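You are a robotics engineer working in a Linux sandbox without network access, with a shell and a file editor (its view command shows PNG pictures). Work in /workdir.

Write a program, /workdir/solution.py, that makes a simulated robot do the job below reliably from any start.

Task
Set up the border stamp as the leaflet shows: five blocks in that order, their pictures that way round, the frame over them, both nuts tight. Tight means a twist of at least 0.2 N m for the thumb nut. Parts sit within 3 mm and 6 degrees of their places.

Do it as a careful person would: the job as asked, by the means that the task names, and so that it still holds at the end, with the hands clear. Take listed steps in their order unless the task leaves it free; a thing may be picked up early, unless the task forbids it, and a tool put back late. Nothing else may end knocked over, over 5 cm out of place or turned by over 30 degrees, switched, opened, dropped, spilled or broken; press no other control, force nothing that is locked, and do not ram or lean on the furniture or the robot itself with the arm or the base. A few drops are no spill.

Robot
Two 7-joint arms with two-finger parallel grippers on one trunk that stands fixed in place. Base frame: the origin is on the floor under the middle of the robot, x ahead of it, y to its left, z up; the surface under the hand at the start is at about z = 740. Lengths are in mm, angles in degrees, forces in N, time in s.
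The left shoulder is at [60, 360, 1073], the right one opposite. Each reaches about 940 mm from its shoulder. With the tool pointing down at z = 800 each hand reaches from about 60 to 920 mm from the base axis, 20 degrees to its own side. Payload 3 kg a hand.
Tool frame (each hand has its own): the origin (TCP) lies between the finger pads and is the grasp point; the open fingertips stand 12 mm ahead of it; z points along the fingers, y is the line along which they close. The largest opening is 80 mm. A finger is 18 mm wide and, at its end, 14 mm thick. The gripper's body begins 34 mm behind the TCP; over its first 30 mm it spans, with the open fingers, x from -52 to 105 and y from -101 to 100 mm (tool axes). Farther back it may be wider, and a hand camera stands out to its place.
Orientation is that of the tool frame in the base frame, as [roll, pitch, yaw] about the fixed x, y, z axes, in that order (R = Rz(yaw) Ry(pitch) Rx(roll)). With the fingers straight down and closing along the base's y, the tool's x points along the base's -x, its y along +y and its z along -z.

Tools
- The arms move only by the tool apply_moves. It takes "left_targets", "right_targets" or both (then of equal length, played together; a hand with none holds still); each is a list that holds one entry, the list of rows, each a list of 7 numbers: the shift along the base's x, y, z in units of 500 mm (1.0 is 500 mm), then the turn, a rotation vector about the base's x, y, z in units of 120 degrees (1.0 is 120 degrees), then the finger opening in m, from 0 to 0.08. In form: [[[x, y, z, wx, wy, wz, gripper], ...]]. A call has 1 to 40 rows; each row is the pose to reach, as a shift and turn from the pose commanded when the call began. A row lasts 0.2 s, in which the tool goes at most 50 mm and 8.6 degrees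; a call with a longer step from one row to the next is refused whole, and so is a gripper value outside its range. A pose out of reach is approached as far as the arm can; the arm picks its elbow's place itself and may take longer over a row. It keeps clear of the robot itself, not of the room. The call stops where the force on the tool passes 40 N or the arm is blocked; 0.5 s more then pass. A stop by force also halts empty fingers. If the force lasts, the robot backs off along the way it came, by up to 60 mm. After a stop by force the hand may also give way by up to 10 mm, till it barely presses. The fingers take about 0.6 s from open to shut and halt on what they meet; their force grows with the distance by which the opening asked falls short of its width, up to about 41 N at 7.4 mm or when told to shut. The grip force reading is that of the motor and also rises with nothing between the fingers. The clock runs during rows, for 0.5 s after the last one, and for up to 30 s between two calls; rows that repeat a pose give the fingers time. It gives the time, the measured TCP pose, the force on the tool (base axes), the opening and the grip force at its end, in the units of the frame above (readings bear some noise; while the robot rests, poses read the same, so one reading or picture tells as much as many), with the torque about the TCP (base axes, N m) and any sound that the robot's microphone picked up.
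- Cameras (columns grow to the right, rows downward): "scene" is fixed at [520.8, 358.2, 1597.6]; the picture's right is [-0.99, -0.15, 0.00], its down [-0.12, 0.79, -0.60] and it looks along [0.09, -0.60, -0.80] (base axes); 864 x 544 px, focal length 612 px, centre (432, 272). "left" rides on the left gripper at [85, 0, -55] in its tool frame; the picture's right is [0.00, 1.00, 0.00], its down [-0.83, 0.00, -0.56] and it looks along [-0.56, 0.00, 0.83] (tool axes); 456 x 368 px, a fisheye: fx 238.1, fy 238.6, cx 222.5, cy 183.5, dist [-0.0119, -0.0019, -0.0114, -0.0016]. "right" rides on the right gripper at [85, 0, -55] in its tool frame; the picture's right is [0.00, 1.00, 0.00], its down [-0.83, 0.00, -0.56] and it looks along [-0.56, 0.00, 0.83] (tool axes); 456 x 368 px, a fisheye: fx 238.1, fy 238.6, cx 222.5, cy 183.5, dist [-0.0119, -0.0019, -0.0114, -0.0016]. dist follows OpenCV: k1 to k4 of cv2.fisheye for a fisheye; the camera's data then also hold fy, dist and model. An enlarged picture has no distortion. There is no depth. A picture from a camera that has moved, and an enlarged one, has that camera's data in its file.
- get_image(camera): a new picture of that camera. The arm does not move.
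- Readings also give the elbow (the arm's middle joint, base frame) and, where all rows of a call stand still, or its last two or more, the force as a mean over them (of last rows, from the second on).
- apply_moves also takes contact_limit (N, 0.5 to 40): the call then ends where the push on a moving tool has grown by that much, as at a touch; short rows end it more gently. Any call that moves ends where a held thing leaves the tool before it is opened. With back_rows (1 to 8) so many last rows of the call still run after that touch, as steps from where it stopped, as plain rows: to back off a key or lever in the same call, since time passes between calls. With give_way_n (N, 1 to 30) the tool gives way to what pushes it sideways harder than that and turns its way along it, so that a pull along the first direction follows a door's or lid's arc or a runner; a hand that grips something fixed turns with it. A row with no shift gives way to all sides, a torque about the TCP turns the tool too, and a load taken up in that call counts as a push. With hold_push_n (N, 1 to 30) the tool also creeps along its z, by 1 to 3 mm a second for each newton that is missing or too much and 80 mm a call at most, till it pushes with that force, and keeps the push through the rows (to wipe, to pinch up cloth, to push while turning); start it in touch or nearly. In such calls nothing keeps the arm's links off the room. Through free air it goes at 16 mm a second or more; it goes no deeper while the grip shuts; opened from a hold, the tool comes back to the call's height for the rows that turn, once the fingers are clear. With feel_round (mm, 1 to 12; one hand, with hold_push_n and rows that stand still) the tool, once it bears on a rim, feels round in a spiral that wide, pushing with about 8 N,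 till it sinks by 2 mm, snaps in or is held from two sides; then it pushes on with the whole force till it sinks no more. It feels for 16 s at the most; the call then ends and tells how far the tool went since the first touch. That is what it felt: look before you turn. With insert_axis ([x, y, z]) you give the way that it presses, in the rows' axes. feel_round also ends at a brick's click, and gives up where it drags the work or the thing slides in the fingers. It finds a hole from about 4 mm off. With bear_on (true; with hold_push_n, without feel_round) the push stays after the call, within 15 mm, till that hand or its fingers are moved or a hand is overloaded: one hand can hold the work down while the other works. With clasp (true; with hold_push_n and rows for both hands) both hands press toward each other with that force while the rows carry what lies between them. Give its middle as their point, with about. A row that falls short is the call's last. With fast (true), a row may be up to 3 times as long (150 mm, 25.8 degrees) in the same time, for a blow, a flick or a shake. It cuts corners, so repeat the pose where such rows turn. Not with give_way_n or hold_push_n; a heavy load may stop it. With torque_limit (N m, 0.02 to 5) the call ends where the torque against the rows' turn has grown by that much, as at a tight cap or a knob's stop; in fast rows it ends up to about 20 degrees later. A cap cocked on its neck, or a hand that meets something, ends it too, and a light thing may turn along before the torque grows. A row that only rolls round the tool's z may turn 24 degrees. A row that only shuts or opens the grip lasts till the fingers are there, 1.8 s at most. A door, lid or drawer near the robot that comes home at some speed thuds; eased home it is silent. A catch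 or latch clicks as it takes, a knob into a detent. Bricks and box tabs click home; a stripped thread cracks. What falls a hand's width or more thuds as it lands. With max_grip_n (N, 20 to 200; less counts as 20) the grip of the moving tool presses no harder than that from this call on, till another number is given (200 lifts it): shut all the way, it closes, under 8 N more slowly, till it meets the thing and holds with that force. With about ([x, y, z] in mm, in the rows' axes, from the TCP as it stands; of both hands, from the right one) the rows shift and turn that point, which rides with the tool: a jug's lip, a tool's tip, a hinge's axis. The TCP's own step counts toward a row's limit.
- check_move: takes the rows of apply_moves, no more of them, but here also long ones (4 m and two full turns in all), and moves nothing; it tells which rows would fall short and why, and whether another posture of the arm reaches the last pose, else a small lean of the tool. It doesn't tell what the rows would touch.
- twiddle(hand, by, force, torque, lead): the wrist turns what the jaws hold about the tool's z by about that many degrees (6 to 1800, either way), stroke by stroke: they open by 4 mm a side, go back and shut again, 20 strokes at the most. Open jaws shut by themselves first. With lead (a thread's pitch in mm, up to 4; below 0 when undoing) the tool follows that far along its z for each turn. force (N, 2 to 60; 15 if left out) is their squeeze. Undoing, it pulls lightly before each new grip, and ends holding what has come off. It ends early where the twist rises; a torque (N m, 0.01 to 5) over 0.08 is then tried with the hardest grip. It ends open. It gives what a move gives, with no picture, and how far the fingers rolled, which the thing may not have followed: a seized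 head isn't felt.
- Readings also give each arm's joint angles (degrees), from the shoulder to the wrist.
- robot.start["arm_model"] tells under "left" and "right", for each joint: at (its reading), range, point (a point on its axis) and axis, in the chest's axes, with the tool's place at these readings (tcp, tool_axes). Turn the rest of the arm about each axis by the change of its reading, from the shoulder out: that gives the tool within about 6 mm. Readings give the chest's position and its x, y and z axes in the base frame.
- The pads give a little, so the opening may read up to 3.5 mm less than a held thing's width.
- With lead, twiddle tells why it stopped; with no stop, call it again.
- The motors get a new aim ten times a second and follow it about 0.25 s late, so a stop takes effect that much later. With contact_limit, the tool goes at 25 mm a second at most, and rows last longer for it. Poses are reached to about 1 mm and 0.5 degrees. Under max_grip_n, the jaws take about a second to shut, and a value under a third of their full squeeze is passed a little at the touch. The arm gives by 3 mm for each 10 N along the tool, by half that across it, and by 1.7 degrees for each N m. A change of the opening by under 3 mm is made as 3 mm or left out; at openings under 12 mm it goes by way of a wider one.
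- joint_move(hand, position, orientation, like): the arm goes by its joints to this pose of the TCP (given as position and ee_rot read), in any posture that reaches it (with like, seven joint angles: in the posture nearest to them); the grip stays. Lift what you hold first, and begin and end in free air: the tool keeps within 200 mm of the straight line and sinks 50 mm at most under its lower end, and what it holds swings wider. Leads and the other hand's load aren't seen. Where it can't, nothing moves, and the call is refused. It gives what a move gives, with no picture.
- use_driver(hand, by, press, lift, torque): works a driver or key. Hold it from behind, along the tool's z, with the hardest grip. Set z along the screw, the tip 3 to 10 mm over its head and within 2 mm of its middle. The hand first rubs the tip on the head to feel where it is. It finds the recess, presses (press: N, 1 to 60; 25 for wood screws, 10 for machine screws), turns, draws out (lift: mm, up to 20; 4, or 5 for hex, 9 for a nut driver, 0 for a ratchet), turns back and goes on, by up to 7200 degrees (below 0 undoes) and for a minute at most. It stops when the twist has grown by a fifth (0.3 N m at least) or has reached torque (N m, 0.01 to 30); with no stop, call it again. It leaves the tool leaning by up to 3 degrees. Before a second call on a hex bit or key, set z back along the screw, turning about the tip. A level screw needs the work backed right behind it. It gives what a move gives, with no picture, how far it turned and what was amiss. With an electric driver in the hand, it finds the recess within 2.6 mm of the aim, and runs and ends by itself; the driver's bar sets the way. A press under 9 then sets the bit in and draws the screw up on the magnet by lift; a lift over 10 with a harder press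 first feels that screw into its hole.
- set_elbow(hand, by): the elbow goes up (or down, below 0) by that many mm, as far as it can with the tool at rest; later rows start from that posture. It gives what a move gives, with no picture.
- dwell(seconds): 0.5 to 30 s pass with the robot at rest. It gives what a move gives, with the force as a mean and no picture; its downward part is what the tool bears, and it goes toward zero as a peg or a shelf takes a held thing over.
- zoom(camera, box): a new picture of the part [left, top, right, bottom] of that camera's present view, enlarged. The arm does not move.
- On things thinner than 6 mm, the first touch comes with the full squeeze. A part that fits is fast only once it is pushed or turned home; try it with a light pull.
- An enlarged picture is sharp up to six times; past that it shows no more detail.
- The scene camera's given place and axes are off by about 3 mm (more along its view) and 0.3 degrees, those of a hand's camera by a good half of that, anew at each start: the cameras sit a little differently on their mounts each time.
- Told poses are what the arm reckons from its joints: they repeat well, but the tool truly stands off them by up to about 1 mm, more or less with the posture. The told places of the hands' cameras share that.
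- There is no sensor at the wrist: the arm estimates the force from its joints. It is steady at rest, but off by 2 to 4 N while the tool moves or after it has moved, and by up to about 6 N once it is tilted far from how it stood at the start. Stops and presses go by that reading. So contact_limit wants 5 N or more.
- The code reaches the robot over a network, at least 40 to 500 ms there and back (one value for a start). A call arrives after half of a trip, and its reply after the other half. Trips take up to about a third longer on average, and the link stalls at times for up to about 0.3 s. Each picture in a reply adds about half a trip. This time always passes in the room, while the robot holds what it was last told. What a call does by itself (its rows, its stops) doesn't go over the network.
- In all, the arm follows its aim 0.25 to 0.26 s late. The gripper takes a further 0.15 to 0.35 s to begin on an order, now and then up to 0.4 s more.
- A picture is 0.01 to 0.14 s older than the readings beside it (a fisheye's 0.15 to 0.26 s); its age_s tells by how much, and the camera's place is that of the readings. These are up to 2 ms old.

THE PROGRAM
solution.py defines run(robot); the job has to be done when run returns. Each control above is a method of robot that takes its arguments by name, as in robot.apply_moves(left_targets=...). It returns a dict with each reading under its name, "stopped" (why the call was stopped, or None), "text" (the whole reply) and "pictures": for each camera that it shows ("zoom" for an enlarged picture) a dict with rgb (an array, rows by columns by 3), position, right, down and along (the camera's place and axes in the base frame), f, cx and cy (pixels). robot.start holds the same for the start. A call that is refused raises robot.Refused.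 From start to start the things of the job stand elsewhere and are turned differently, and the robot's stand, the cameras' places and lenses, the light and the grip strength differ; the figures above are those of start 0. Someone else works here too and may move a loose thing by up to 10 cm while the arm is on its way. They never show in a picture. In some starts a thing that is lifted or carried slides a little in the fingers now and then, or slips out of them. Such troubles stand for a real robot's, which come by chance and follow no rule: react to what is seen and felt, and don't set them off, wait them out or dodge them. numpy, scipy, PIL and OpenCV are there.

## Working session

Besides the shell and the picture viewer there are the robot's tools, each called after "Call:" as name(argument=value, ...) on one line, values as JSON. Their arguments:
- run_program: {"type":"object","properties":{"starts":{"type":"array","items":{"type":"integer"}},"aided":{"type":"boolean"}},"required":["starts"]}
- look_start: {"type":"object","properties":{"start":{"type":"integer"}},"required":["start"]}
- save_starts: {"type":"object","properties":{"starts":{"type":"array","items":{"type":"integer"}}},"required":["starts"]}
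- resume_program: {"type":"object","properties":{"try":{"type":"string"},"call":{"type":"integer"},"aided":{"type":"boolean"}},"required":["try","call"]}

Start 0 reads:
time_s: 0.0
left_position: [407.6, 49.3, 1079.2]
left_ee_rot: [-180.0, 0.0, -179.9]
left_wrist_force: [0.0, 0.0, 0.0]
left_moment: [0.0, 0.0, 0.0]
left_width: 80.0
left_finger_force: 0.0
left_joint angles: [31.6, -14.4, 9.6, 133.1, 2.7, 61.2, 39.7]
left_elbow: [52.9, 347.9, 1399.0]
right_position: [476.1, -296.0, 1087.9]
right_ee_rot: [-180.0, 0.0, -179.9]
right_wrist_force: [0.0, 0.0, 0.0]
right_moment: [0.0, 0.0, 0.0]
right_width: 80.0
right_finger_force: 0.1
right_joint angles: [3.5, -23.0, 4.8, 140.0, 2.1, 62.9, 6.9]
right_elbow: [12.0, -356.2, 1396.0]
chest position: [-0.0, -0.1, 1073.1]
chest axes: [[1.0, 0.0004, 0.0], [-0.0004, 1.0, 0.0], [0.0, 0.0, 1.0]]
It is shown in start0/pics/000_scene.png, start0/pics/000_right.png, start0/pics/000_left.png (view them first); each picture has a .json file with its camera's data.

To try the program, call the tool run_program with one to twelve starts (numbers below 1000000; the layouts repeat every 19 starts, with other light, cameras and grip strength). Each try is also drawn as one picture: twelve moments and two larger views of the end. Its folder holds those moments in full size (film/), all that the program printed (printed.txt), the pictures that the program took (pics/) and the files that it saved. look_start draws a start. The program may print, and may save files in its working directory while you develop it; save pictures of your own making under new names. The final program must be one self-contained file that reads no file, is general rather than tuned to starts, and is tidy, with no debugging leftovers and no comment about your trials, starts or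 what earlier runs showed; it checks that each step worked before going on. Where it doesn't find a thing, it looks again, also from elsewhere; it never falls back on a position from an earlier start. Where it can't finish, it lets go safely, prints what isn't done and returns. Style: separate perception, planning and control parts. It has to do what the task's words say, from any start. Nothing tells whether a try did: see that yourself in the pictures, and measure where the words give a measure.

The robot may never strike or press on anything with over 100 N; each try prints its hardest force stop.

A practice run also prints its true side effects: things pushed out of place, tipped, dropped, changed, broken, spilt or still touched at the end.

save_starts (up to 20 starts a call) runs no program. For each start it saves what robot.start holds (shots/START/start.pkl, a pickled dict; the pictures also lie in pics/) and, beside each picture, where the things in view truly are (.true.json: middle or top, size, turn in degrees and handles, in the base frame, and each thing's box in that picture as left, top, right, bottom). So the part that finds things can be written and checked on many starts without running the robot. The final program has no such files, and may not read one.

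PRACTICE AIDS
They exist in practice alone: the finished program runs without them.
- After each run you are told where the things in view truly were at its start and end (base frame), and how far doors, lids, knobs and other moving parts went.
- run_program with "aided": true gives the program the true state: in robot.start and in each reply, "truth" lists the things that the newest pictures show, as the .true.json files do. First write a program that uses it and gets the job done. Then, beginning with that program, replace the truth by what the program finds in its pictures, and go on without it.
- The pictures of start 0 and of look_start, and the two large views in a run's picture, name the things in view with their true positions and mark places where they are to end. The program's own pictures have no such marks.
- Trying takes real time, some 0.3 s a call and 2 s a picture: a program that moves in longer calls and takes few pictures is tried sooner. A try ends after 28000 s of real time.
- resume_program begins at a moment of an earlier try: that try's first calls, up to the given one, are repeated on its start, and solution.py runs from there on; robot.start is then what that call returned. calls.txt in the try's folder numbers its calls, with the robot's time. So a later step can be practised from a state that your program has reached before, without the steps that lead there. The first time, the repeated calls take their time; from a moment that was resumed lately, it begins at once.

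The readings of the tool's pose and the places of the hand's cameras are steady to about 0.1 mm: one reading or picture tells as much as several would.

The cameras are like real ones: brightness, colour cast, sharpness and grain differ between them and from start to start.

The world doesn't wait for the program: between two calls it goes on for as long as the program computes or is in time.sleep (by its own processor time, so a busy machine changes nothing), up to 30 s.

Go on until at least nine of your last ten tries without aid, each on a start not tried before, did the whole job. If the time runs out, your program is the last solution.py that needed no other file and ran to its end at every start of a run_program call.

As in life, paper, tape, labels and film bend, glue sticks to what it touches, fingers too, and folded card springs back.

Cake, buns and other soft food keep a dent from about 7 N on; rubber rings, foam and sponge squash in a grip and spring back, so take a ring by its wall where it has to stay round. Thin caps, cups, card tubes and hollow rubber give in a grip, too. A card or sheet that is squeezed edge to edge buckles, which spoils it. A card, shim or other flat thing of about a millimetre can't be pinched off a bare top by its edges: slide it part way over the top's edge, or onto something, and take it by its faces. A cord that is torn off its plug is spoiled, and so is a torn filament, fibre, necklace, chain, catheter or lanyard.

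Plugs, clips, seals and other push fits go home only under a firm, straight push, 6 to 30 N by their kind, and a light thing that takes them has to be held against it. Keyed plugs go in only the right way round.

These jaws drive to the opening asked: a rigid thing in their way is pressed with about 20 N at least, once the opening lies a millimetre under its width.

```bash
cd /workdir; ls -laR . | head -50; for f in start0/pics/*.json; do echo $f; cat $f; echo; done
```

```text
.:
total 16
drwxr-xr-x  4 agent agent 4096 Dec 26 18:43 .
drwxr-xr-x 22 root  root  4096 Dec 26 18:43 ..
drwxr-xr-x  2 agent agent 4096 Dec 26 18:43 pics
drwxr-xr-x  3 agent agent 4096 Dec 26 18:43 start0

./pics:
total 8
drwxr-xr-x 2 agent agent 4096 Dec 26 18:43 .
drwxr-xr-x 4 agent agent 4096 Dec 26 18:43 ..

./start0:
total 12
drwxr-xr-x 3 agent agent 4096 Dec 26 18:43 .
drwxr-xr-x 4 agent agent 4096 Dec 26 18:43 ..
drwxr-xr-x 2 agent agent 4096 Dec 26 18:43 pics

./start0/pics:
total 1160
drwxr-xr-x 2 agent agent   4096 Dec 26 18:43 .
drwxr-xr-x 3 agent agent   4096 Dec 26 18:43 ..
-rw-r--r-- 1 agent agent    271 Jan  1  1970 000_left.json
-rw-r--r-- 1 agent agent 212514 Jan  1  1970 000_left.png
-rw-r--r-- 1 agent agent    274 Jan  1  1970 000_right.json
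-rw-r--r-- 1 agent agent 233869 Jan  1  1970 000_right.png
-rw-r--r-- 1 agent agent    196 Jan  1  1970 000_scene.json
-rw-r--r-- 1 agent agent 714138 Jan  1  1970 000_scene.png
start0/pics/000_left.json
{"position": [322.5, 49.5, 1133.4], "right": [-0.0003, 1.0, 0.0001], "down": [0.8278, 0.0002, 0.5612], "along": [0.5612, 0.0002, -0.8278], "f": 238.1, "cx": 222.5, "cy": 183.5, "fy": 238.6, "dist": [-0.0119, -0.0019, -0.0114, -0.0016], "model": "fisheye", "age_s": 0.217}
start0/pics/000_right.json
{"position": [391.4, -296.2, 1143.1], "right": [-0.0012, 1.0, -0.0005], "down": [0.8275, 0.0012, 0.5614], "along": [0.5614, 0.0001, -0.8275], "f": 238.1, "cx": 222.5, "cy": 183.5, "fy": 238.6, "dist": [-0.0119, -0.0019, -0.0114, -0.0016], "model": "fisheye", "age_s": 0.232}
start0/pics/000_scene.json
{"position": [520.8, 358.2, 1597.6], "right": [-0.9885, -0.1513, 0.0], "down": [-0.1206, 0.788, -0.6038], "along": [0.0913, -0.5968, -0.7972], "f": 611.8, "cx": 432.0, "cy": 272.0, "age_s": 0.102}
```

View /workdir/start0/pics/000_scene.png

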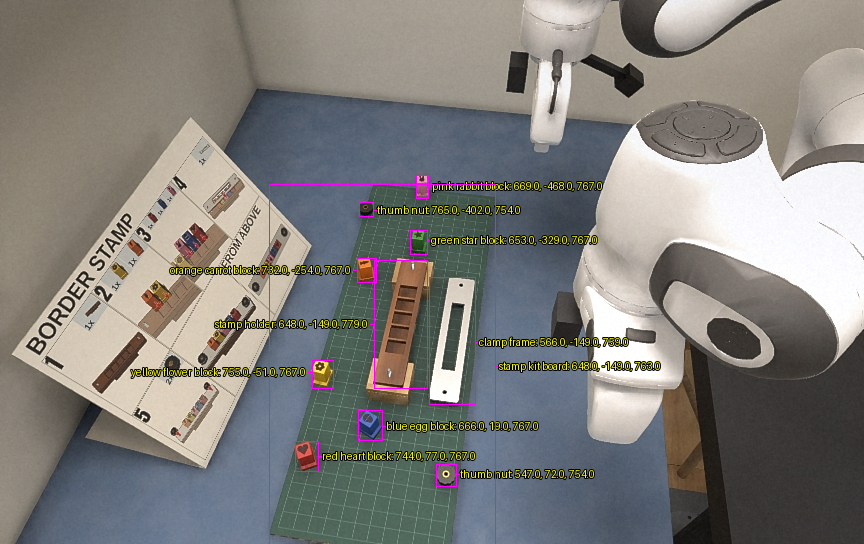

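View /workdir/start0/pics/000_right.png

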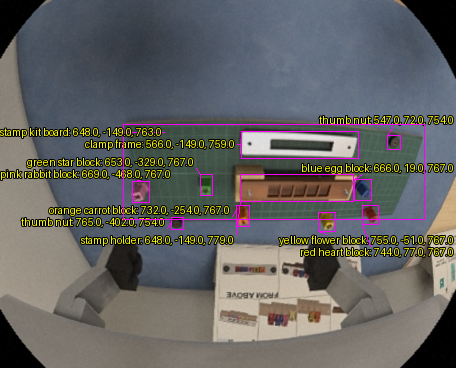

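View /workdir/start0/pics/000_left.png

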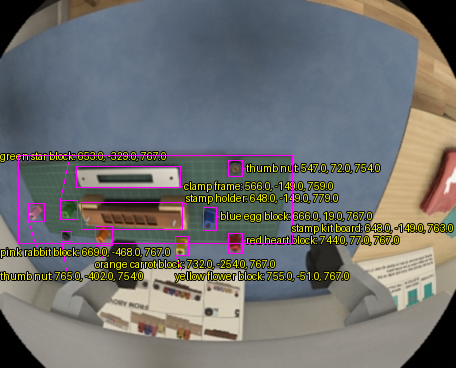

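Call:
save_starts(starts=[0,1,2,3,4,5,6,7,8,9,10,11,12,13,14,15,16,17,18])

```text
shots/0: start.pkl, pics/000_scene.true.json, pics/000_right.true.json, pics/000_left.true.json
shots/1: start.pkl, pics/000_scene.true.json, pics/000_right.true.json, pics/000_left.true.json
shots/2: start.pkl, pics/000_scene.true.json, pics/000_right.true.json, pics/000_left.true.json
shots/3: start.pkl, pics/000_scene.true.json, pics/000_right.true.json, pics/000_left.true.json
shots/4: start.pkl, pics/000_scene.true.json, pics/000_right.true.json, pics/000_left.true.json
shots/5: start.pkl, pics/000_scene.true.json, pics/000_right.true.json, pics/000_left.true.json
shots/6: start.pkl, pics/000_scene.true.json, pics/000_right.true.json, pics/000_left.true.json
shots/7: start.pkl, pics/000_scene.true.json, pics/000_right.true.json, pics/000_left.true.json
shots/8: start.pkl, pics/000_scene.true.json, pics/000_right.true.json, pics/000_left.true.json
shots/9: start.pkl, pics/000_scene.true.json, pics/000_right.true.json, pics/000_left.true.json
shots/10: start.pkl, pics/000_scene.true.json, pics/000_right.true.json, pics/000_left.true.json
shots/11: start.pkl, pics/000_scene.true.json, pics/000_right.true.json, pics/000_left.true.json
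shots/12: start.pkl, pics/000_scene.true.json, pics/000_right.true.json, pics/000_left.true.json
shots/13: start.pkl, pics/000_scene.true.json, pics/000_right.true.json, pics/000_left.true.json
shots/14: start.pkl, pics/000_scene.true.json, pics/000_right.true.json, pics/000_left.true.json
shots/15: start.pkl, pics/000_scene.true.json, pics/000_right.true.json, pics/000_left.true.json
shots/16: start.pkl, pics/000_scene.true.json, pics/000_right.true.json, pics/000_left.true.json
shots/17: start.pkl, pics/000_scene.true.json, pics/000_right.true.json, pics/000_left.true.json
shots/18: start.pkl, pics/000_scene.true.json, pics/000_right.true.json, pics/000_left.true.json
```

Call:
look_start(start=1)

```text
time_s: 0.0
left_position: [578.0, 153.6, 1117.5]
left_ee_rot: [180.0, 0.0, -179.9]
left_wrist_force: [0.0, 0.0, 0.0]
left_moment: [0.0, 0.0, 0.0]
left_width: 79.9
left_finger_force: 0.0
left_joint angles: [17.2, 0.0, 4.6, 111.6, 0.0, 68.4, 21.8]
left_elbow: [135.9, 330.1, 1389.1]
right_position: [525.3, -261.0, 1098.4]
right_ee_rot: [-180.0, -0.1, -180.0]
right_wrist_force: [0.0, 0.0, 0.0]
right_moment: [0.0, 0.0, 0.0]
right_width: 79.9
right_finger_force: 0.0
right_joint angles: [5.8, -13.6, 5.7, 129.4, 1.6, 64.1, 10.8]
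right_elbow: [65.0, -351.0, 1398.8]
chest position: [0.2, -0.0, 1072.8]
chest axes: [[1.0, 0.0004, 0.0], [-0.0004, 1.0, 0.0], [0.0, 0.0, 1.0]]
pictures: runs/002_start1/pics/000_scene.png, runs/002_start1/pics/000_right.png, runs/002_start1/pics/000_left.png
```

```bash
cd /workdir; ls -la shots/0 shots/0/pics; cat shots/0/pics/000_scene.true.json; echo; python3 -c "
import pickle
d=pickle.load(open('shots/0/start.pkl','rb'))
for k,v in d.items():
    if k=='pictures':
        for c,p in v.items():
            print(c,{a:(b if a!='rgb' else b.shape) for a,b in p.items()})
    else: print(k,repr(v))
"; nproc; free -g; python3 -V; python3 -c "import cv2, scipy, numpy; print(cv2.__version__, scipy.__version__, numpy.__version__)"; pip list 2>/dev/null
```

```text
shots/0:
total 2380
drwxr-xr-x  3 agent agent    4096 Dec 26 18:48 .
drwxr-xr-x 21 agent agent    4096 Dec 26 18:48 ..
drwxr-xr-x  2 agent agent    4096 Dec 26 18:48 pics
-rw-r--r--  1 agent agent 2421705 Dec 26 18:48 start.pkl

shots/0/pics:
total 1172
drwxr-xr-x 2 agent agent   4096 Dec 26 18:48 .
drwxr-xr-x 3 agent agent   4096 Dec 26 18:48 ..
-rw-r--r-- 1 agent agent    271 Jan  1  1970 000_left.json
-rw-r--r-- 1 agent agent 201809 Jan  1  1970 000_left.png
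-rw-r--r-- 1 agent agent   1930 Jan  1  1970 000_left.true.json
-rw-r--r-- 1 agent agent    274 Jan  1  1970 000_right.json
-rw-r--r-- 1 agent agent 227215 Jan  1  1970 000_right.png
-rw-r--r-- 1 agent agent   1940 Jan  1  1970 000_right.true.json
-rw-r--r-- 1 agent agent    196 Jan  1  1970 000_scene.json
-rw-r--r-- 1 agent agent 731066 Jan  1  1970 000_scene.png
-rw-r--r-- 1 agent agent   1940 Jan  1  1970 000_scene.true.json
{"time_s": 0.0, "things": [{"name": "orange carrot block", "centre": [732.0, -254.0, 767.0], "size": [22.0, 28.0, 39.0], "yaw": -67.0, "tilt": 0, "foot_top_z": [747.0, 786.0], "box": [357, 258, 376, 282]}, {"name": "yellow flower block", "centre": [755.0, -51.0, 767.0], "size": [22.0, 28.0, 39.0], "yaw": 174.0, "tilt": 0, "foot_top_z": [747.0, 786.0], "box": [312, 360, 333, 388]}, {"name": "pink rabbit block", "centre": [669.0, -468.0, 767.0], "size": [22.0, 28.0, 39.0], "yaw": -167.0, "tilt": 0, "foot_top_z": [747.0, 786.0], "box": [416, 175, 428, 198]}, {"name": "blue egg block", "centre": [666.0, 19.0, 767.0], "size": [22.0, 28.0, 39.0], "yaw": 66.0, "tilt": 0, "foot_top_z": [747.0, 786.0], "box": [358, 410, 382, 440]}, {"name": "red heart block", "centre": [744.0, 77.0, 767.0], "size": [22.0, 28.0, 39.0], "yaw": -151.0, "tilt": 0, "foot_top_z": [747.0, 786.0], "box": [295, 441, 318, 471]}, {"name": "clamp frame", "centre": [566.0, -149.0, 759.0], "size": [228.0, 44.0, 5.0], "yaw": -90.0, "tilt": 0, "foot_top_z": [757.0, 762.0], "box": [429, 277, 475, 404]}, {"name": "thumb nut", "centre": [547.0, 72.0, 754.0], "size": [27.0, 27.0, 14.0], "yaw": -133.0, "tilt": 0, "foot_top_z": [747.0, 761.0], "box": [436, 464, 456, 486]}, {"name": "thumb nut", "centre": [765.0, -402.0, 754.0], "size": [27.0, 27.0, 14.0], "yaw": 77.0, "tilt": 0, "foot_top_z": [747.0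, 761.0], "box": [359, 202, 373, 216]}, {"name": "green star block", "centre": [653.0, -329.0, 767.0], "size": [22.0, 28.0, 39.0], "yaw": -90.0, "tilt": 0, "foot_top_z": [747.0, 786.0], "box": [410, 230, 427, 254]}, {"name": "stamp holder", "centre": [648.0, -149.0, 779.0], "size": [228.0, 44.0, 60.0], "yaw": -90.0, "tilt": 0, "foot_top_z": [749.0, 809.0], "box": [374, 260, 427, 388]}, {"name": "stamp kit board", "centre": [648.0, -149.0, 763.0], "size": [660.0, 240.0, 46.0], "yaw": -90.0, "tilt": 0, "foot_top_z": [740.0, 786.0], "box": [269, 184, 495, 544]}]}
stopped None
text 'time_s: 0.0\nleft_position: [407.6, 49.3, 1079.2]\nleft_ee_rot: [-180.0, 0.0, -179.9]\nleft_wrist_force: [0.0, 0.0, 0.0]\nleft_moment: [0.0, 0.0, 0.0]\nleft_width: 80.0\nleft_finger_force: 0.0\nleft_joint angles: [31.6, -14.4, 9.6, 133.1, 2.7, 61.2, 39.7]\nleft_elbow: [52.9, 347.9, 1399.0]\nright_position: [476.1, -296.0, 1087.9]\nright_ee_rot: [-180.0, 0.0, -179.9]\nright_wrist_force: [0.0, 0.0, 0.0]\nright_moment: [0.0, 0.0, 0.0]\nright_width: 80.0\nright_finger_force: 0.1\nright_joint angles: [3.5, -23.0, 4.8, 140.0, 2.1, 62.9, 6.9]\nright_elbow: [12.0, -356.2, 1396.0]\nchest position: [-0.0, -0.1, 1073.1]\nchest axes: [[1.0, 0.0004, 0.0], [-0.0004, 1.0, 0.0], [0.0, 0.0, 1.0]]'
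time_s 0.0
left_position [407.6, 49.3, 1079.2]
left_ee_rot [-180.0, 0.0, -179.9]
left_wrist_force [0.0, 0.0, 0.0]
left_moment [0.0, 0.0, 0.0]
left_width 80.0
left_finger_force 0.0
left_joint angles [31.6, -14.4, 9.6, 133.1, 2.7, 61.2, 39.7]
left_elbow [52.9, 347.9, 1399.0]
right_position [476.1, -296.0, 1087.9]
right_ee_rot [-180.0, 0.0, -179.9]
right_wrist_force [0.0, 0.0, 0.0]
right_moment [0.0, 0.0, 0.0]
right_width 80.0
right_finger_force 0.1
right_joint angles [3.5, -23.0, 4.8, 140.0, 2.1, 62.9, 6.9]
right_elbow [12.0, -356.2, 1396.0]
chest position [-0.0, -0.1, 1073.1]
chest axes [[1.0, 0.0004, 0.0], [-0.0004, 1.0, 0.0], [0.0, 0.0, 1.0]]
scene {'position': array([ 520.8,  358.2, 1597.6]), 'right': array([-0.9885, -0.1513,  0.    ]), 'down': array([-0.1206,  0.788 , -0.6038]), 'along': array([ 0.0913, -0.5968, -0.7972]), 'f': 611.8, 'cx': 432.0, 'cy': 272.0, 'age_s': 0.102, 'rgb': (544, 864, 3)}
right {'position': array([ 391.4, -296.2, 1143.1]), 'right': array([-1.2e-03,  1.0e+00, -5.0e-04]), 'down': array([0.8275, 0.0012, 0.5614]), 'along': array([ 5.614e-01,  1.000e-04, -8.275e-01]), 'f': 238.1, 'cx': 222.5, 'cy': 183.5, 'fy': 238.6, 'dist': array([-0.0119, -0.0019, -0.0114, -0.0016]), 'model': 'fisheye', 'age_s': 0.232, 'rgb': (368, 456, 3)}
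left {'position': array([ 322.5,   49.5, 1133.4]), 'right': array([-3.e-04,  1.e+00,  1.e-04]), 'down': array([8.278e-01, 2.000e-04, 5.612e-01]), 'along': array([ 5.612e-01,  2.000e-04, -8.278e-01]), 'f': 238.1, 'cx': 222.5, 'cy': 183.5, 'fy': 238.6, 'dist': array([-0.0119, -0.0019, -0.0114, -0.0016]), 'model': 'fisheye', 'age_s': 0.217, 'rgb': (368, 456, 3)}
arm_model {'left': {'at': [31.62, -14.44, 9.63, 133.13, 2.72, 61.15, 39.66], 'range': [[-164.0, 164.0], [-99.0, 99.0], [-164.0, 164.0], [6.0, 174.0], [-164.0, 164.0], [-33.0, 179.0], [-209.0, 119.0]], 'point': [[60.0, 360.0, 0.0], [60.0, 360.0, 0.0], [-7.1, 401.3, 306.0], [52.7, 348.3, 326.3], [339.9, 105.3, 213.1], [339.9, 105.3, 213.1], [407.6, 49.2, 106.1]], 'axis': [[0.0, 0.0, -1.0], [0.5243, 0.8516, 0.0], [0.2123, -0.1307, -0.9684], [0.6549, 0.7546, 0.0417], [-0.6745, 0.5587, 0.4826], [0.6379, 0.7701, 0.0001], [0.0001, -0.0002, 1.0]], 'slides': [False, False, False, False, False, False, False], 'tcp': [407.6, 49.2, 6.1], 'tool_axes': [[-1.0, -0.0005, 0.0001], [-0.0005, 1.0, 0.0002], [-0.0001, 0.0002, -1.0]]}, 'right': {'at': [3.46, -22.95, 4.85, 139.96, 2.08, 62.92, 6.91], 'range': [[-164.0, 164.0], [-99.0, 99.0], [-164.0, 164.0], [6.0, 174.0], [-164.0, 164.0], [-33.0, 179.0], [-209.0, 119.0]], 'point': [[60.0, -360.0, 0.0], [60.0, -360.0, 0.0], [-63.0, -367.4, 291.0], [12.1, -355.9, 323.0], [388.4, -306.9, 221.7], [388.4, -306.9, 221.7], [475.8, -296.3, 114.8]], 'axis': [[0.0, 0.0, 1.0], [-0.0604, 0.9982, 0.0], [-0.3893, -0.0235, 0.9208], [-0.1378, 0.9899, -0.033], [0.8839, 0.1079, -0.455], [-0.1215, 0.9926, -0.0007], [0.0004, -0.0006, -1.0]], 'slides': [False, False, False, False, False, False, False], 'tcp': [475.9, -296.3, 14.8], 'tool_axes': [[-1.0, -0.0013, -0.0004], [-0.0013, 1.0, -0.0006], [0.0004, -0.0006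, -1.0]]}}
2
               total        used        free      shared  buff/cache   available
Mem:               3           0           3           0           0           3
Swap:              0           0           0
Python 3.13.15
4.12.0 1.16.1 2.3.5
```

View /workdir/runs/002_start1/pics/000_scene.png

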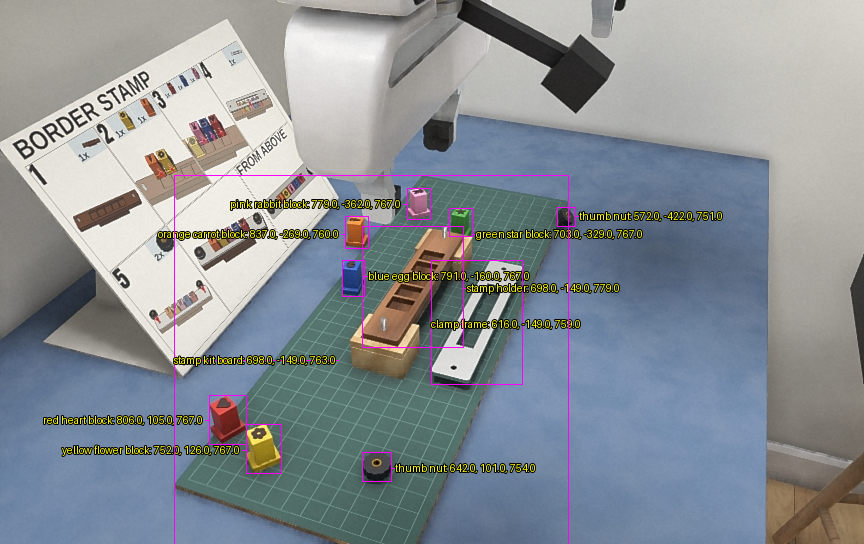

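```bash
cd /workdir; cat > summ.py <<'E'
import json,pickle,numpy as np,cv2
for s in range(19):
    d=pickle.load(open(f'shots/{s}/start.pkl','rb'))
    T={}
    for c in ['scene','left','right']:
        for t in json.load(open(f'shots/{s}/pics/000_{c}.true.json'))['things']:
            T[(t['name'],tuple(t['centre']))]=t
    print('==',s,d['left_position'],d['right_position'],d['pictures']['scene']['position'],d['pictures']['scene']['f'],d['pictures']['left']['f'],d['pictures']['left']['rgb'].shape,d['chest position'])
    for k in sorted(T):
        t=T[k];print('   ',t['name'],t['centre'],t['size'],t['yaw'],t['tilt'])
ims=[cv2.imread(f'shots/{s}/pics/000_scene.png') for s in range(19)]
for k in range(0,19,4):
    g=ims[k:k+4]
    while len(g)<4:g.append(np.zeros_like(ims[0]))
    cv2.imwrite(f'pics/m{k}.png',np.vstack([np.hstack(g[:2]),np.hstack(g[2:])]))
E
python3 summ.py
```

```text
== 0 [407.6, 49.3, 1079.2] [476.1, -296.0, 1087.9] [ 520.8  358.2 1597.6] 611.8 238.1 (368, 456, 3) [-0.0, -0.1, 1073.1]
    blue egg block [666.0, 19.0, 767.0] [22.0, 28.0, 39.0] 66.0 0
    clamp frame [566.0, -149.0, 759.0] [228.0, 44.0, 5.0] -90.0 0
    green star block [653.0, -329.0, 767.0] [22.0, 28.0, 39.0] -90.0 0
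    orange carrot block [732.0, -254.0, 767.0] [22.0, 28.0, 39.0] -67.0 0
    pink rabbit block [669.0, -468.0, 767.0] [22.0, 28.0, 39.0] -167.0 0
    red heart block [744.0, 77.0, 767.0] [22.0, 28.0, 39.0] -151.0 0
    stamp holder [648.0, -149.0, 779.0] [228.0, 44.0, 60.0] -90.0 0
    stamp kit board [648.0, -149.0, 763.0] [660.0, 240.0, 46.0] -90.0 0
    thumb nut [547.0, 72.0, 754.0] [27.0, 27.0, 14.0] -133.0 0
    thumb nut [765.0, -402.0, 754.0] [27.0, 27.0, 14.0] 77.0 0
    yellow flower block [755.0, -51.0, 767.0] [22.0, 28.0, 39.0] 174.0 0
== 1 [578.0, 153.6, 1117.5] [525.3, -261.0, 1098.4] [ 425.1  527.3 1321.3] 747.3 238.1 (368, 456, 3) [0.2, -0.0, 1072.8]
    blue egg block [791.0, -160.0, 767.0] [22.0, 28.0, 39.0] -170.0 0
    clamp frame [616.0, -149.0, 759.0] [228.0, 44.0, 5.0] -90.0 0
    green star block [703.0, -329.0, 767.0] [22.0, 28.0, 39.0] -90.0 0
    orange carrot block [837.0, -269.0, 760.0] [22.0, 28.0, 39.0] -80.0 0
    pink rabbit block [779.0, -362.0, 767.0] [22.0, 28.0, 39.0] -46.0 0
    red heart block [806.0, 105.0, 767.0] [22.0, 28.0, 39.0] 153.0 0
    stamp holder [698.0, -149.0, 779.0] [228.0, 44.0, 60.0] -90.0 0
    stamp kit board [698.0, -149.0, 763.0] [660.0, 240.0, 46.0] -90.0 0
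    thumb nut [572.0, -422.0, 751.0] [27.0, 27.0, 14.0] 164.0 42
    thumb nut [642.0, 101.0, 754.0] [27.0, 27.0, 14.0] 1.0 0
    yellow flower block [752.0, 126.0, 767.0] [22.0, 28.0, 39.0] 140.0 0
== 2 [593.3, 211.5, 1108.3] [465.2, -333.6, 1012.7] [ 540.6 -397.1 1718.9] 662.3 238.1 (368, 456, 3) [-0.0, -0.1, 1073.1]
    blue egg block [810.0, -28.0, 767.0] [22.0, 28.0, 39.0] -176.0 0
    clamp frame [616.0, -149.0, 759.0] [228.0, 44.0, 5.0] -90.0 0
    green star block [703.0, -329.0, 767.0] [22.0, 28.0, 39.0] -90.0 0
    orange carrot block [787.0, -337.0, 767.0] [22.0, 28.0, 39.0] -179.0 0
    pink rabbit block [776.0, -227.0, 767.0] [22.0, 28.0, 39.0] -147.0 0
    red heart block [743.0, 21.0, 767.0] [22.0, 28.0, 39.0] 45.0 0
    stamp holder [698.0, -149.0, 779.0] [228.0, 44.0, 60.0] -90.0 0
    stamp kit board [698.0, -149.0, 763.0] [660.0, 240.0, 46.0] -90.0 0
    thumb nut [611.0, 154.0, 754.0] [27.0, 27.0, 14.0] 81.0 0
    thumb nut [833.0, -253.0, 747.0] [27.0, 27.0, 14.0] 39.0 0
    yellow flower block [799.0, -181.0, 767.0] [22.0, 28.0, 39.0] -65.0 0
== 3 [479.8, 71.1, 1019.9] [527.3, -388.9, 1102.5] [ 504.9  508.6 1478.1] 572.9 238.1 (368, 456, 3) [-0.0, -0.0, 1072.9]
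    blue egg block [717.0, 212.0, 751.0] [22.0, 28.0, 39.0] 117.0 92
    clamp frame [616.0, -149.0, 759.0] [228.0, 44.0, 5.0] -90.0 0
    green star block [703.0, -329.0, 767.0] [22.0, 28.0, 39.0] -90.0 0
    orange carrot block [794.0, -333.0, 767.0] [22.0, 28.0, 39.0] 74.0 0
    pink rabbit block [759.0, -409.0, 767.0] [22.0, 28.0, 39.0] 12.0 0
    red heart block [789.0, 23.0, 767.0] [22.0, 28.0, 39.0] -18.0 0
    stamp holder [698.0, -149.0, 779.0] [228.0, 44.0, 60.0] -90.0 0
    stamp kit board [698.0, -149.0, 763.0] [660.0, 240.0, 46.0] -90.0 0
    thumb nut [587.0, -339.0, 754.0] [27.0, 27.0, 14.0] 124.0 0
    thumb nut [675.0, 81.0, 754.0] [27.0, 27.0, 14.0] -147.0 0
    yellow flower block [769.0, -206.0, 767.0] [22.0, 28.0, 39.0] -1.0 0
== 4 [541.2, 35.5, 1047.7] [483.8, -370.9, 1057.1] [ 430.3 -390.6 1756.3] 549.9 238.1 (368, 456, 3) [-0.0, 0.1, 1073.0]
    blue egg block [746.0, -87.0, 767.0] [22.0, 28.0, 39.0] 88.0 0
    clamp frame [566.0, -199.0, 759.0] [228.0, 44.0, 5.0] -90.0 0
    green star block [653.0, -379.0, 767.0] [22.0, 28.0, 39.0] -90.0 0
    orange carrot block [712.0, -325.0, 767.0] [22.0, 28.0, 39.0] 47.0 0
    pink rabbit block [544.0, -439.0, 767.0] [22.0, 28.0, 39.0] -117.0 0
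    red heart block [809.0, -148.0, 751.0] [22.0, 28.0, 39.0] 151.0 92
    stamp holder [648.0, -199.0, 779.0] [228.0, 44.0, 60.0] -90.0 0
    stamp kit board [648.0, -199.0, 763.0] [660.0, 240.0, 46.0] -90.0 0
    thumb nut [578.0, 8.0, 754.0] [27.0, 27.0, 14.0] -111.0 0
    thumb nut [597.0, -442.0, 754.0] [27.0, 27.0, 14.0] 159.0 0
    yellow flower block [715.0, 120.0, 767.0] [22.0, 28.0, 39.0] -45.0 0
== 5 [483.1, 49.0, 1011.3] [466.7, -432.3, 1030.4] [ 514.7  365.1 1566.6] 673.2 238.1 (368, 456, 3) [-0.1, 0.1, 1073.0]
    blue egg block [709.0, 76.0, 767.0] [22.0, 28.0, 39.0] -32.0 0
    clamp frame [566.0, -149.0, 759.0] [228.0, 44.0, 5.0] -90.0 0
    green star block [653.0, -329.0, 767.0] [22.0, 28.0, 39.0] -90.0 0
    orange carrot block [539.0, -430.0, 767.0] [22.0, 28.0, 39.0] -74.0 0
    pink rabbit block [605.0, -342.0, 767.0] [22.0, 28.0, 39.0] 153.0 0
    red heart block [707.0, -147.0, 767.0] [22.0, 28.0, 39.0] -127.0 0
    stamp holder [648.0, -149.0, 779.0] [228.0, 44.0, 60.0] -90.0 0
    stamp kit board [648.0, -149.0, 763.0] [660.0, 240.0, 46.0] -90.0 0
    thumb nut [512.0, -309.0, 747.0] [27.0, 27.0, 14.0] 85.0 0
    thumb nut [702.0, -261.0, 754.0] [27.0, 27.0, 14.0] -136.0 0
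    yellow flower block [756.0, 13.0, 767.0] [22.0, 28.0, 39.0] -19.0 0
== 6 [617.3, 4.8, 1089.4] [468.5, -478.8, 1065.1] [ 228.7  775.6 1517.1] 747.3 238.1 (368, 456, 3) [0.0, -0.3, 1072.9]
    blue egg block [729.0, 57.0, 767.0] [22.0, 28.0, 39.0] -131.0 0
    clamp frame [616.0, -199.0, 759.0] [228.0, 44.0, 5.0] -90.0 0
    green star block [703.0, -379.0, 767.0] [22.0, 28.0, 39.0] -90.0 0
    orange carrot block [785.0, -435.0, 767.0] [22.0, 28.0, 39.0] 71.0 0
    pink rabbit block [712.0, -430.0, 767.0] [22.0, 28.0, 39.0] 17.0 0
    red heart block [772.0, -14.0, 767.0] [22.0, 28.0, 39.0] 82.0 0
    stamp holder [698.0, -199.0, 779.0] [228.0, 44.0, 60.0] -90.0 0
    stamp kit board [698.0, -199.0, 763.0] [660.0, 240.0, 46.0] -90.0 0
    thumb nut [597.0, -16.0, 754.0] [27.0, 27.0, 14.0] -38.0 0
    thumb nut [652.0, -515.0, 754.0] [27.0, 27.0, 14.0] 169.0 0
    yellow flower block [791.0, -110.0, 767.0] [22.0, 28.0, 39.0] 171.0 0
== 7 [590.1, 112.7, 1027.0] [507.6, -343.4, 1073.6] [ 130.9 1191.9 1753.3] 747.3 238.1 (368, 456, 3) [-0.0, -0.1, 1073.0]
    blue egg block [787.0, -58.0, 760.0] [22.0, 28.0, 39.0] 156.0 0
    clamp frame [566.0, -149.0, 759.0] [228.0, 44.0, 5.0] -90.0 0
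    green star block [653.0, -329.0, 767.0] [22.0, 28.0, 39.0] -90.0 0
    orange carrot block [739.0, -386.0, 767.0] [22.0, 28.0, 39.0] 150.0 0
    pink rabbit block [586.0, -405.0, 767.0] [22.0, 28.0, 39.0] 23.0 0
    red heart block [681.0, 200.0, 763.0] [22.0, 28.0, 39.0] 154.0 16
    stamp holder [648.0, -149.0, 779.0] [228.0, 44.0, 60.0] -90.0 0
    stamp kit board [648.0, -149.0, 763.0] [660.0, 240.0, 46.0] -90.0 0
    thumb nut [555.0, 145.0, 754.0] [27.0, 27.0, 14.0] 157.0 0
    thumb nut [704.0, -306.0, 754.0] [27.0, 27.0, 14.0] 133.0 0
    yellow flower block [630.0, 42.0, 767.0] [22.0, 28.0, 39.0] 160.0 0
== 8 [550.4, 121.7, 1046.9] [451.9, -297.3, 1032.1] [ 470.6 -290.  1764.1] 529.7 238.1 (368, 456, 3) [-0.1, 0.2, 1073.0]
    blue egg block [788.0, -131.0, 760.0] [22.0, 28.0, 39.0] 77.0 0
    clamp frame [566.0, -149.0, 759.0] [228.0, 44.0, 5.0] -90.0 0
    green star block [653.0, -329.0, 767.0] [22.0, 28.0, 39.0] -90.0 0
    orange carrot block [734.0, -272.0, 767.0] [22.0, 28.0, 39.0] -164.0 0
    pink rabbit block [611.0, -384.0, 767.0] [22.0, 28.0, 39.0] -46.0 0
    red heart block [668.0, 146.0, 767.0] [22.0, 28.0, 39.0] 22.0 0
    stamp holder [648.0, -149.0, 779.0] [228.0, 44.0, 60.0] -90.0 0
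    stamp kit board [648.0, -149.0, 763.0] [660.0, 240.0, 46.0] -90.0 0
    thumb nut [577.0, 147.0, 754.0] [27.0, 27.0, 14.0] 81.0 0
    thumb nut [715.0, -356.0, 754.0] [27.0, 27.0, 14.0] -56.0 0
    yellow flower block [658.0, 53.0, 767.0] [22.0, 28.0, 39.0] -29.0 0
== 9 [406.4, 57.9, 1092.3] [564.3, -362.1, 1045.6] [ 249.4  768.5 1581.4] 747.3 238.1 (368, 456, 3) [0.1, 0.1, 1072.8]
    blue egg block [711.0, -13.0, 767.0] [22.0, 28.0, 39.0] -51.0 0
    clamp frame [566.0, -149.0, 759.0] [228.0, 44.0, 5.0] -90.0 0
    green star block [653.0, -329.0, 767.0] [22.0, 28.0, 39.0] -90.0 0
    orange carrot block [583.0, -463.0, 767.0] [22.0, 28.0, 39.0] -11.0 0
    pink rabbit block [508.0, -118.0, 760.0] [22.0, 28.0, 39.0] -171.0 0
    red heart block [717.0, 113.0, 767.0] [22.0, 28.0, 39.0] -16.0 0
    stamp holder [648.0, -149.0, 779.0] [228.0, 44.0, 60.0] -90.0 0
    stamp kit board [648.0, -149.0, 763.0] [660.0, 240.0, 46.0] -90.0 0
    stamp leaflet [929.0, -216.0, 873.0] [420.0, 193.0, 265.0] -90.0 0
    thumb nut [533.0, -294.0, 754.0] [27.0, 27.0, 14.0] -38.0 0
    thumb nut [554.0, 64.0, 754.0] [27.0, 27.0, 14.0] -130.0 0
    yellow flower block [728.0, -198.0, 767.0] [22.0, 28.0, 39.0] -109.0 0
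== 10 [405.6, 62.2, 1048.2] [463.4, -406.2, 1068.1] [ 505.   454.7 1530.7] 618.8 238.1 (368, 456, 3) [0.1, 0.1, 1073.0]
    blue egg block [850.0, 32.0, 751.0] [22.0, 28.0, 39.0] 36.0 92
    clamp frame [616.0, -149.0, 759.0] [228.0, 44.0, 5.0] -90.0 0
    green star block [703.0, -329.0, 767.0] [22.0, 28.0, 39.0] -90.0 0
    orange carrot block [741.0, -418.0, 767.0] [22.0, 28.0, 39.0] -152.0 0
    pink rabbit block [762.0, -236.0, 767.0] [22.0, 28.0, 39.0] 124.0 0
    red heart block [752.0, -178.0, 767.0] [22.0, 28.0, 39.0] 56.0 0
    thumb nut [646.0, 130.0, 754.0] [27.0, 27.0, 14.0] 47.0 0
    thumb nut [701.0, -488.0, 748.0] [27.0, 27.0, 14.0] 0.0 11
    yellow flower block [798.0, -183.0, 767.0] [22.0, 28.0, 39.0] 2.0 0
== 11 [506.2, 100.5, 1070.1] [485.4, -313.0, 1059.3] [ 482.3 -377.7 1717.7] 526.1 238.1 (368, 456, 3) [-0.0, -0.0, 1073.1]
    blue egg block [718.0, -180.0, 767.0] [22.0, 28.0, 39.0] -7.0 0
    clamp frame [566.0, -149.0, 759.0] [228.0, 44.0, 5.0] -90.0 0
    green star block [653.0, -329.0, 767.0] [22.0, 28.0, 39.0] -90.0 0
    orange carrot block [661.0, -469.0, 767.0] [22.0, 28.0, 39.0] 60.0 0
    pink rabbit block [709.0, -295.0, 767.0] [22.0, 28.0, 39.0] -105.0 0
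    red heart block [757.0, -5.0, 767.0] [22.0, 28.0, 39.0] -168.0 0
    stamp holder [648.0, -149.0, 779.0] [228.0, 44.0, 60.0] -90.0 0
    stamp kit board [648.0, -149.0, 763.0] [660.0, 240.0, 46.0] -90.0 0
    thumb nut [543.0, -438.0, 754.0] [27.0, 27.0, 14.0] -105.0 0
    thumb nut [600.0, 4.0, 754.0] [27.0, 27.0, 14.0] 86.0 0
    yellow flower block [794.0, -211.0, 760.0] [22.0, 28.0, 39.0] -155.0 0
== 12 [334.0, 37.7, 1116.2] [420.2, -316.1, 1063.8] [ 300.   476.9 1336. ] 747.3 238.1 (368, 456, 3) [0.1, -0.0, 1073.2]
    blue egg block [728.0, -155.0, 767.0] [22.0, 28.0, 39.0] -121.0 0
    clamp frame [566.0, -249.0, 759.0] [228.0, 44.0, 5.0] -90.0 0
    green star block [653.0, -429.0, 767.0] [22.0, 28.0, 39.0] -90.0 0
    orange carrot block [745.0, -323.0, 767.0] [22.0, 28.0, 39.0] 171.0 0
    pink rabbit block [488.0, -394.0, 752.0] [22.0, 28.0, 39.0] 67.0 98
    red heart block [712.0, -40.0, 767.0] [22.0, 28.0, 39.0] -136.0 0
    stamp holder [648.0, -249.0, 779.0] [228.0, 44.0, 60.0] -90.0 0
    stamp kit board [648.0, -249.0, 763.0] [660.0, 240.0, 46.0] -90.0 0
    thumb nut [606.0, -402.0, 754.0] [27.0, 27.0, 14.0] 171.0 0
    thumb nut [617.0, -56.0, 754.0] [27.0, 27.0, 14.0] -142.0 0
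    yellow flower block [785.0, 0.0, 760.0] [22.0, 28.0, 39.0] 162.0 0
== 13 [606.4, 116.1, 1023.1] [439.7, -338.3, 1085.9] [ 523.  -177.5 1766.1] 650.0 238.1 (368, 456, 3) [-0.1, 0.0, 1072.9]
    blue egg block [725.0, 137.0, 767.0] [22.0, 28.0, 39.0] -26.0 0
    clamp frame [616.0, -149.0, 759.0] [228.0, 44.0, 5.0] -90.0 0
    green star block [703.0, -329.0, 767.0] [22.0, 28.0, 39.0] -90.0 0
    orange carrot block [789.0, -282.0, 767.0] [22.0, 28.0, 39.0] -179.0 0
    pink rabbit block [753.0, -435.0, 767.0] [22.0, 28.0, 39.0] -38.0 0
    red heart block [768.0, 210.0, 751.0] [22.0, 28.0, 39.0] 27.0 92
    stamp holder [698.0, -149.0, 779.0] [228.0, 44.0, 60.0] -90.0 0
    stamp kit board [698.0, -149.0, 763.0] [660.0, 240.0, 46.0] -90.0 0
    thumb nut [653.0, 10.0, 754.0] [27.0, 27.0, 14.0] -2.0 0
    thumb nut [837.0, -304.0, 747.0] [27.0, 27.0, 14.0] 71.0 0
    yellow flower block [814.0, -85.0, 767.0] [22.0, 28.0, 39.0] 134.0 0
== 14 [408.1, 45.3, 1046.2] [563.1, -353.0, 1088.2] [ 328.8  -48.3 1776.6] 747.3 238.1 (368, 456, 3) [0.2, 0.1, 1072.8]
    blue egg block [740.0, -103.0, 767.0] [22.0, 28.0, 39.0] 69.0 0
    clamp frame [566.0, -149.0, 759.0] [228.0, 44.0, 5.0] -90.0 0
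    green star block [653.0, -329.0, 767.0] [22.0, 28.0, 39.0] -90.0 0
    orange carrot block [618.0, -471.0, 767.0] [22.0, 28.0, 39.0] 177.0 0
    pink rabbit block [643.0, -390.0, 767.0] [22.0, 28.0, 39.0] -32.0 0
    red heart block [807.0, 130.0, 752.0] [22.0, 28.0, 39.0] 100.0 98
    stamp holder [648.0, -149.0, 779.0] [228.0, 44.0, 60.0] -90.0 0
    stamp kit board [648.0, -149.0, 763.0] [660.0, 240.0, 46.0] -90.0 0
    thumb nut [529.0, -362.0, 754.0] [27.0, 27.0, 14.0] 137.0 0
    thumb nut [597.0, 114.0, 754.0] [27.0, 27.0, 14.0] 41.0 0
    yellow flower block [654.0, 198.0, 760.0] [22.0, 28.0, 39.0] 99.0 0
== 15 [633.6, 37.0, 1113.3] [537.4, -369.6, 1063.7] [ 354.4  484.2 1346.6] 685.9 238.1 (368, 456, 3) [0.1, 0.1, 1072.9]
    blue egg block [726.0, -63.0, 767.0] [22.0, 28.0, 39.0] 161.0 0
    clamp frame [566.0, -199.0, 759.0] [228.0, 44.0, 5.0] -90.0 0
    green star block [653.0, -379.0, 767.0] [22.0, 28.0, 39.0] -90.0 0
    orange carrot block [598.0, -414.0, 767.0] [22.0, 28.0, 39.0] 178.0 0
    pink rabbit block [779.0, -458.0, 764.0] [22.0, 28.0, 39.0] -46.0 20
    red heart block [657.0, 94.0, 767.0] [22.0, 28.0, 39.0] 72.0 0
    stamp holder [648.0, -199.0, 779.0] [228.0, 44.0, 60.0] -90.0 0
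    stamp kit board [648.0, -199.0, 763.0] [660.0, 240.0, 46.0] -90.0 0
    thumb nut [616.0, -41.0, 754.0] [27.0, 27.0, 14.0] -80.0 0
    thumb nut [706.0, -525.0, 754.0] [27.0, 27.0, 14.0] 16.0 0
    yellow flower block [813.0, -148.0, 752.0] [22.0, 28.0, 39.0] -91.0 98
== 16 [480.8, 64.6, 1012.8] [435.6, -406.2, 1069.7] [ 420.  -229.1 1714.9] 747.3 238.1 (368, 456, 3) [0.0, 0.2, 1072.9]
    blue egg block [768.0, 117.0, 767.0] [22.0, 28.0, 39.0] 158.0 0
    clamp frame [616.0, -199.0, 759.0] [228.0, 44.0, 5.0] -90.0 0
    green star block [703.0, -379.0, 767.0] [22.0, 28.0, 39.0] -90.0 0
    orange carrot block [845.0, -271.0, 761.0] [22.0, 28.0, 39.0] -91.0 64
    pink rabbit block [748.0, -400.0, 767.0] [22.0, 28.0, 39.0] -38.0 0
    red heart block [800.0, -99.0, 767.0] [22.0, 28.0, 39.0] -16.0 0
    stamp holder [698.0, -199.0, 779.0] [228.0, 44.0, 60.0] -90.0 0
    stamp kit board [698.0, -199.0, 763.0] [660.0, 240.0, 46.0] -90.0 0
    thumb nut [633.0, 10.0, 754.0] [27.0, 27.0, 14.0] 71.0 0
    thumb nut [775.0, -310.0, 754.0] [27.0, 27.0, 14.0] 119.0 0
    yellow flower block [691.0, 106.0, 767.0] [22.0, 28.0, 39.0] -84.0 0
== 17 [647.7, 139.1, 1094.9] [422.5, -320.0, 1014.7] [ 396.  -592.1 1601. ] 540.2 238.1 (368, 456, 3) [-0.1, 0.0, 1073.1]
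    blue egg block [743.0, 84.0, 767.0] [22.0, 28.0, 39.0] 131.0 0
    clamp frame [616.0, -149.0, 759.0] [228.0, 44.0, 5.0] -90.0 0
    green star block [703.0, -329.0, 767.0] [22.0, 28.0, 39.0] -90.0 0
    orange carrot block [761.0, -349.0, 767.0] [22.0, 28.0, 39.0] -72.0 0
    pink rabbit block [656.0, -412.0, 767.0] [22.0, 28.0, 39.0] -127.0 0
    red heart block [754.0, -110.0, 767.0] [22.0, 28.0, 39.0] 14.0 0
    stamp holder [698.0, -149.0, 779.0] [228.0, 44.0, 60.0] -90.0 0
    stamp kit board [698.0, -149.0, 763.0] [660.0, 240.0, 46.0] -90.0 0
    thumb nut [636.0, 57.0, 754.0] [27.0, 27.0, 14.0] 29.0 0
    thumb nut [746.0, -255.0, 754.0] [27.0, 27.0, 14.0] -179.0 0
    yellow flower block [850.0, -148.0, 751.0] [22.0, 28.0, 39.0] -21.0 92
== 18 [675.1, 162.9, 1042.8] [399.5, -326.6, 1055.1] [ 297.  -499.  1579.9] 747.3 238.1 (368, 456, 3) [0.0, 0.0, 1072.7]
    blue egg block [852.0, 86.0, 751.0] [22.0, 28.0, 39.0] -48.0 92
    clamp frame [616.0, -149.0, 759.0] [228.0, 44.0, 5.0] -90.0 0
    green star block [703.0, -329.0, 767.0] [22.0, 28.0, 39.0] -90.0 0
    orange carrot block [834.0, -226.0, 763.0] [22.0, 28.0, 39.0] -75.0 20
    pink rabbit block [765.0, -257.0, 767.0] [22.0, 28.0, 39.0] 73.0 0
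    red heart block [786.0, -146.0, 767.0] [22.0, 28.0, 39.0] 84.0 0
    stamp holder [698.0, -149.0, 779.0] [228.0, 44.0, 60.0] -90.0 0
    stamp kit board [698.0, -149.0, 763.0] [660.0, 240.0, 46.0] -90.0 0
    thumb nut [607.0, 7.0, 754.0] [27.0, 27.0, 14.0] -123.0 0
    thumb nut [659.0, -372.0, 754.0] [27.0, 27.0, 14.0] -103.0 0
    yellow flower block [836.0, -103.0, 760.0] [22.0, 28.0, 39.0] 34.0 0
```

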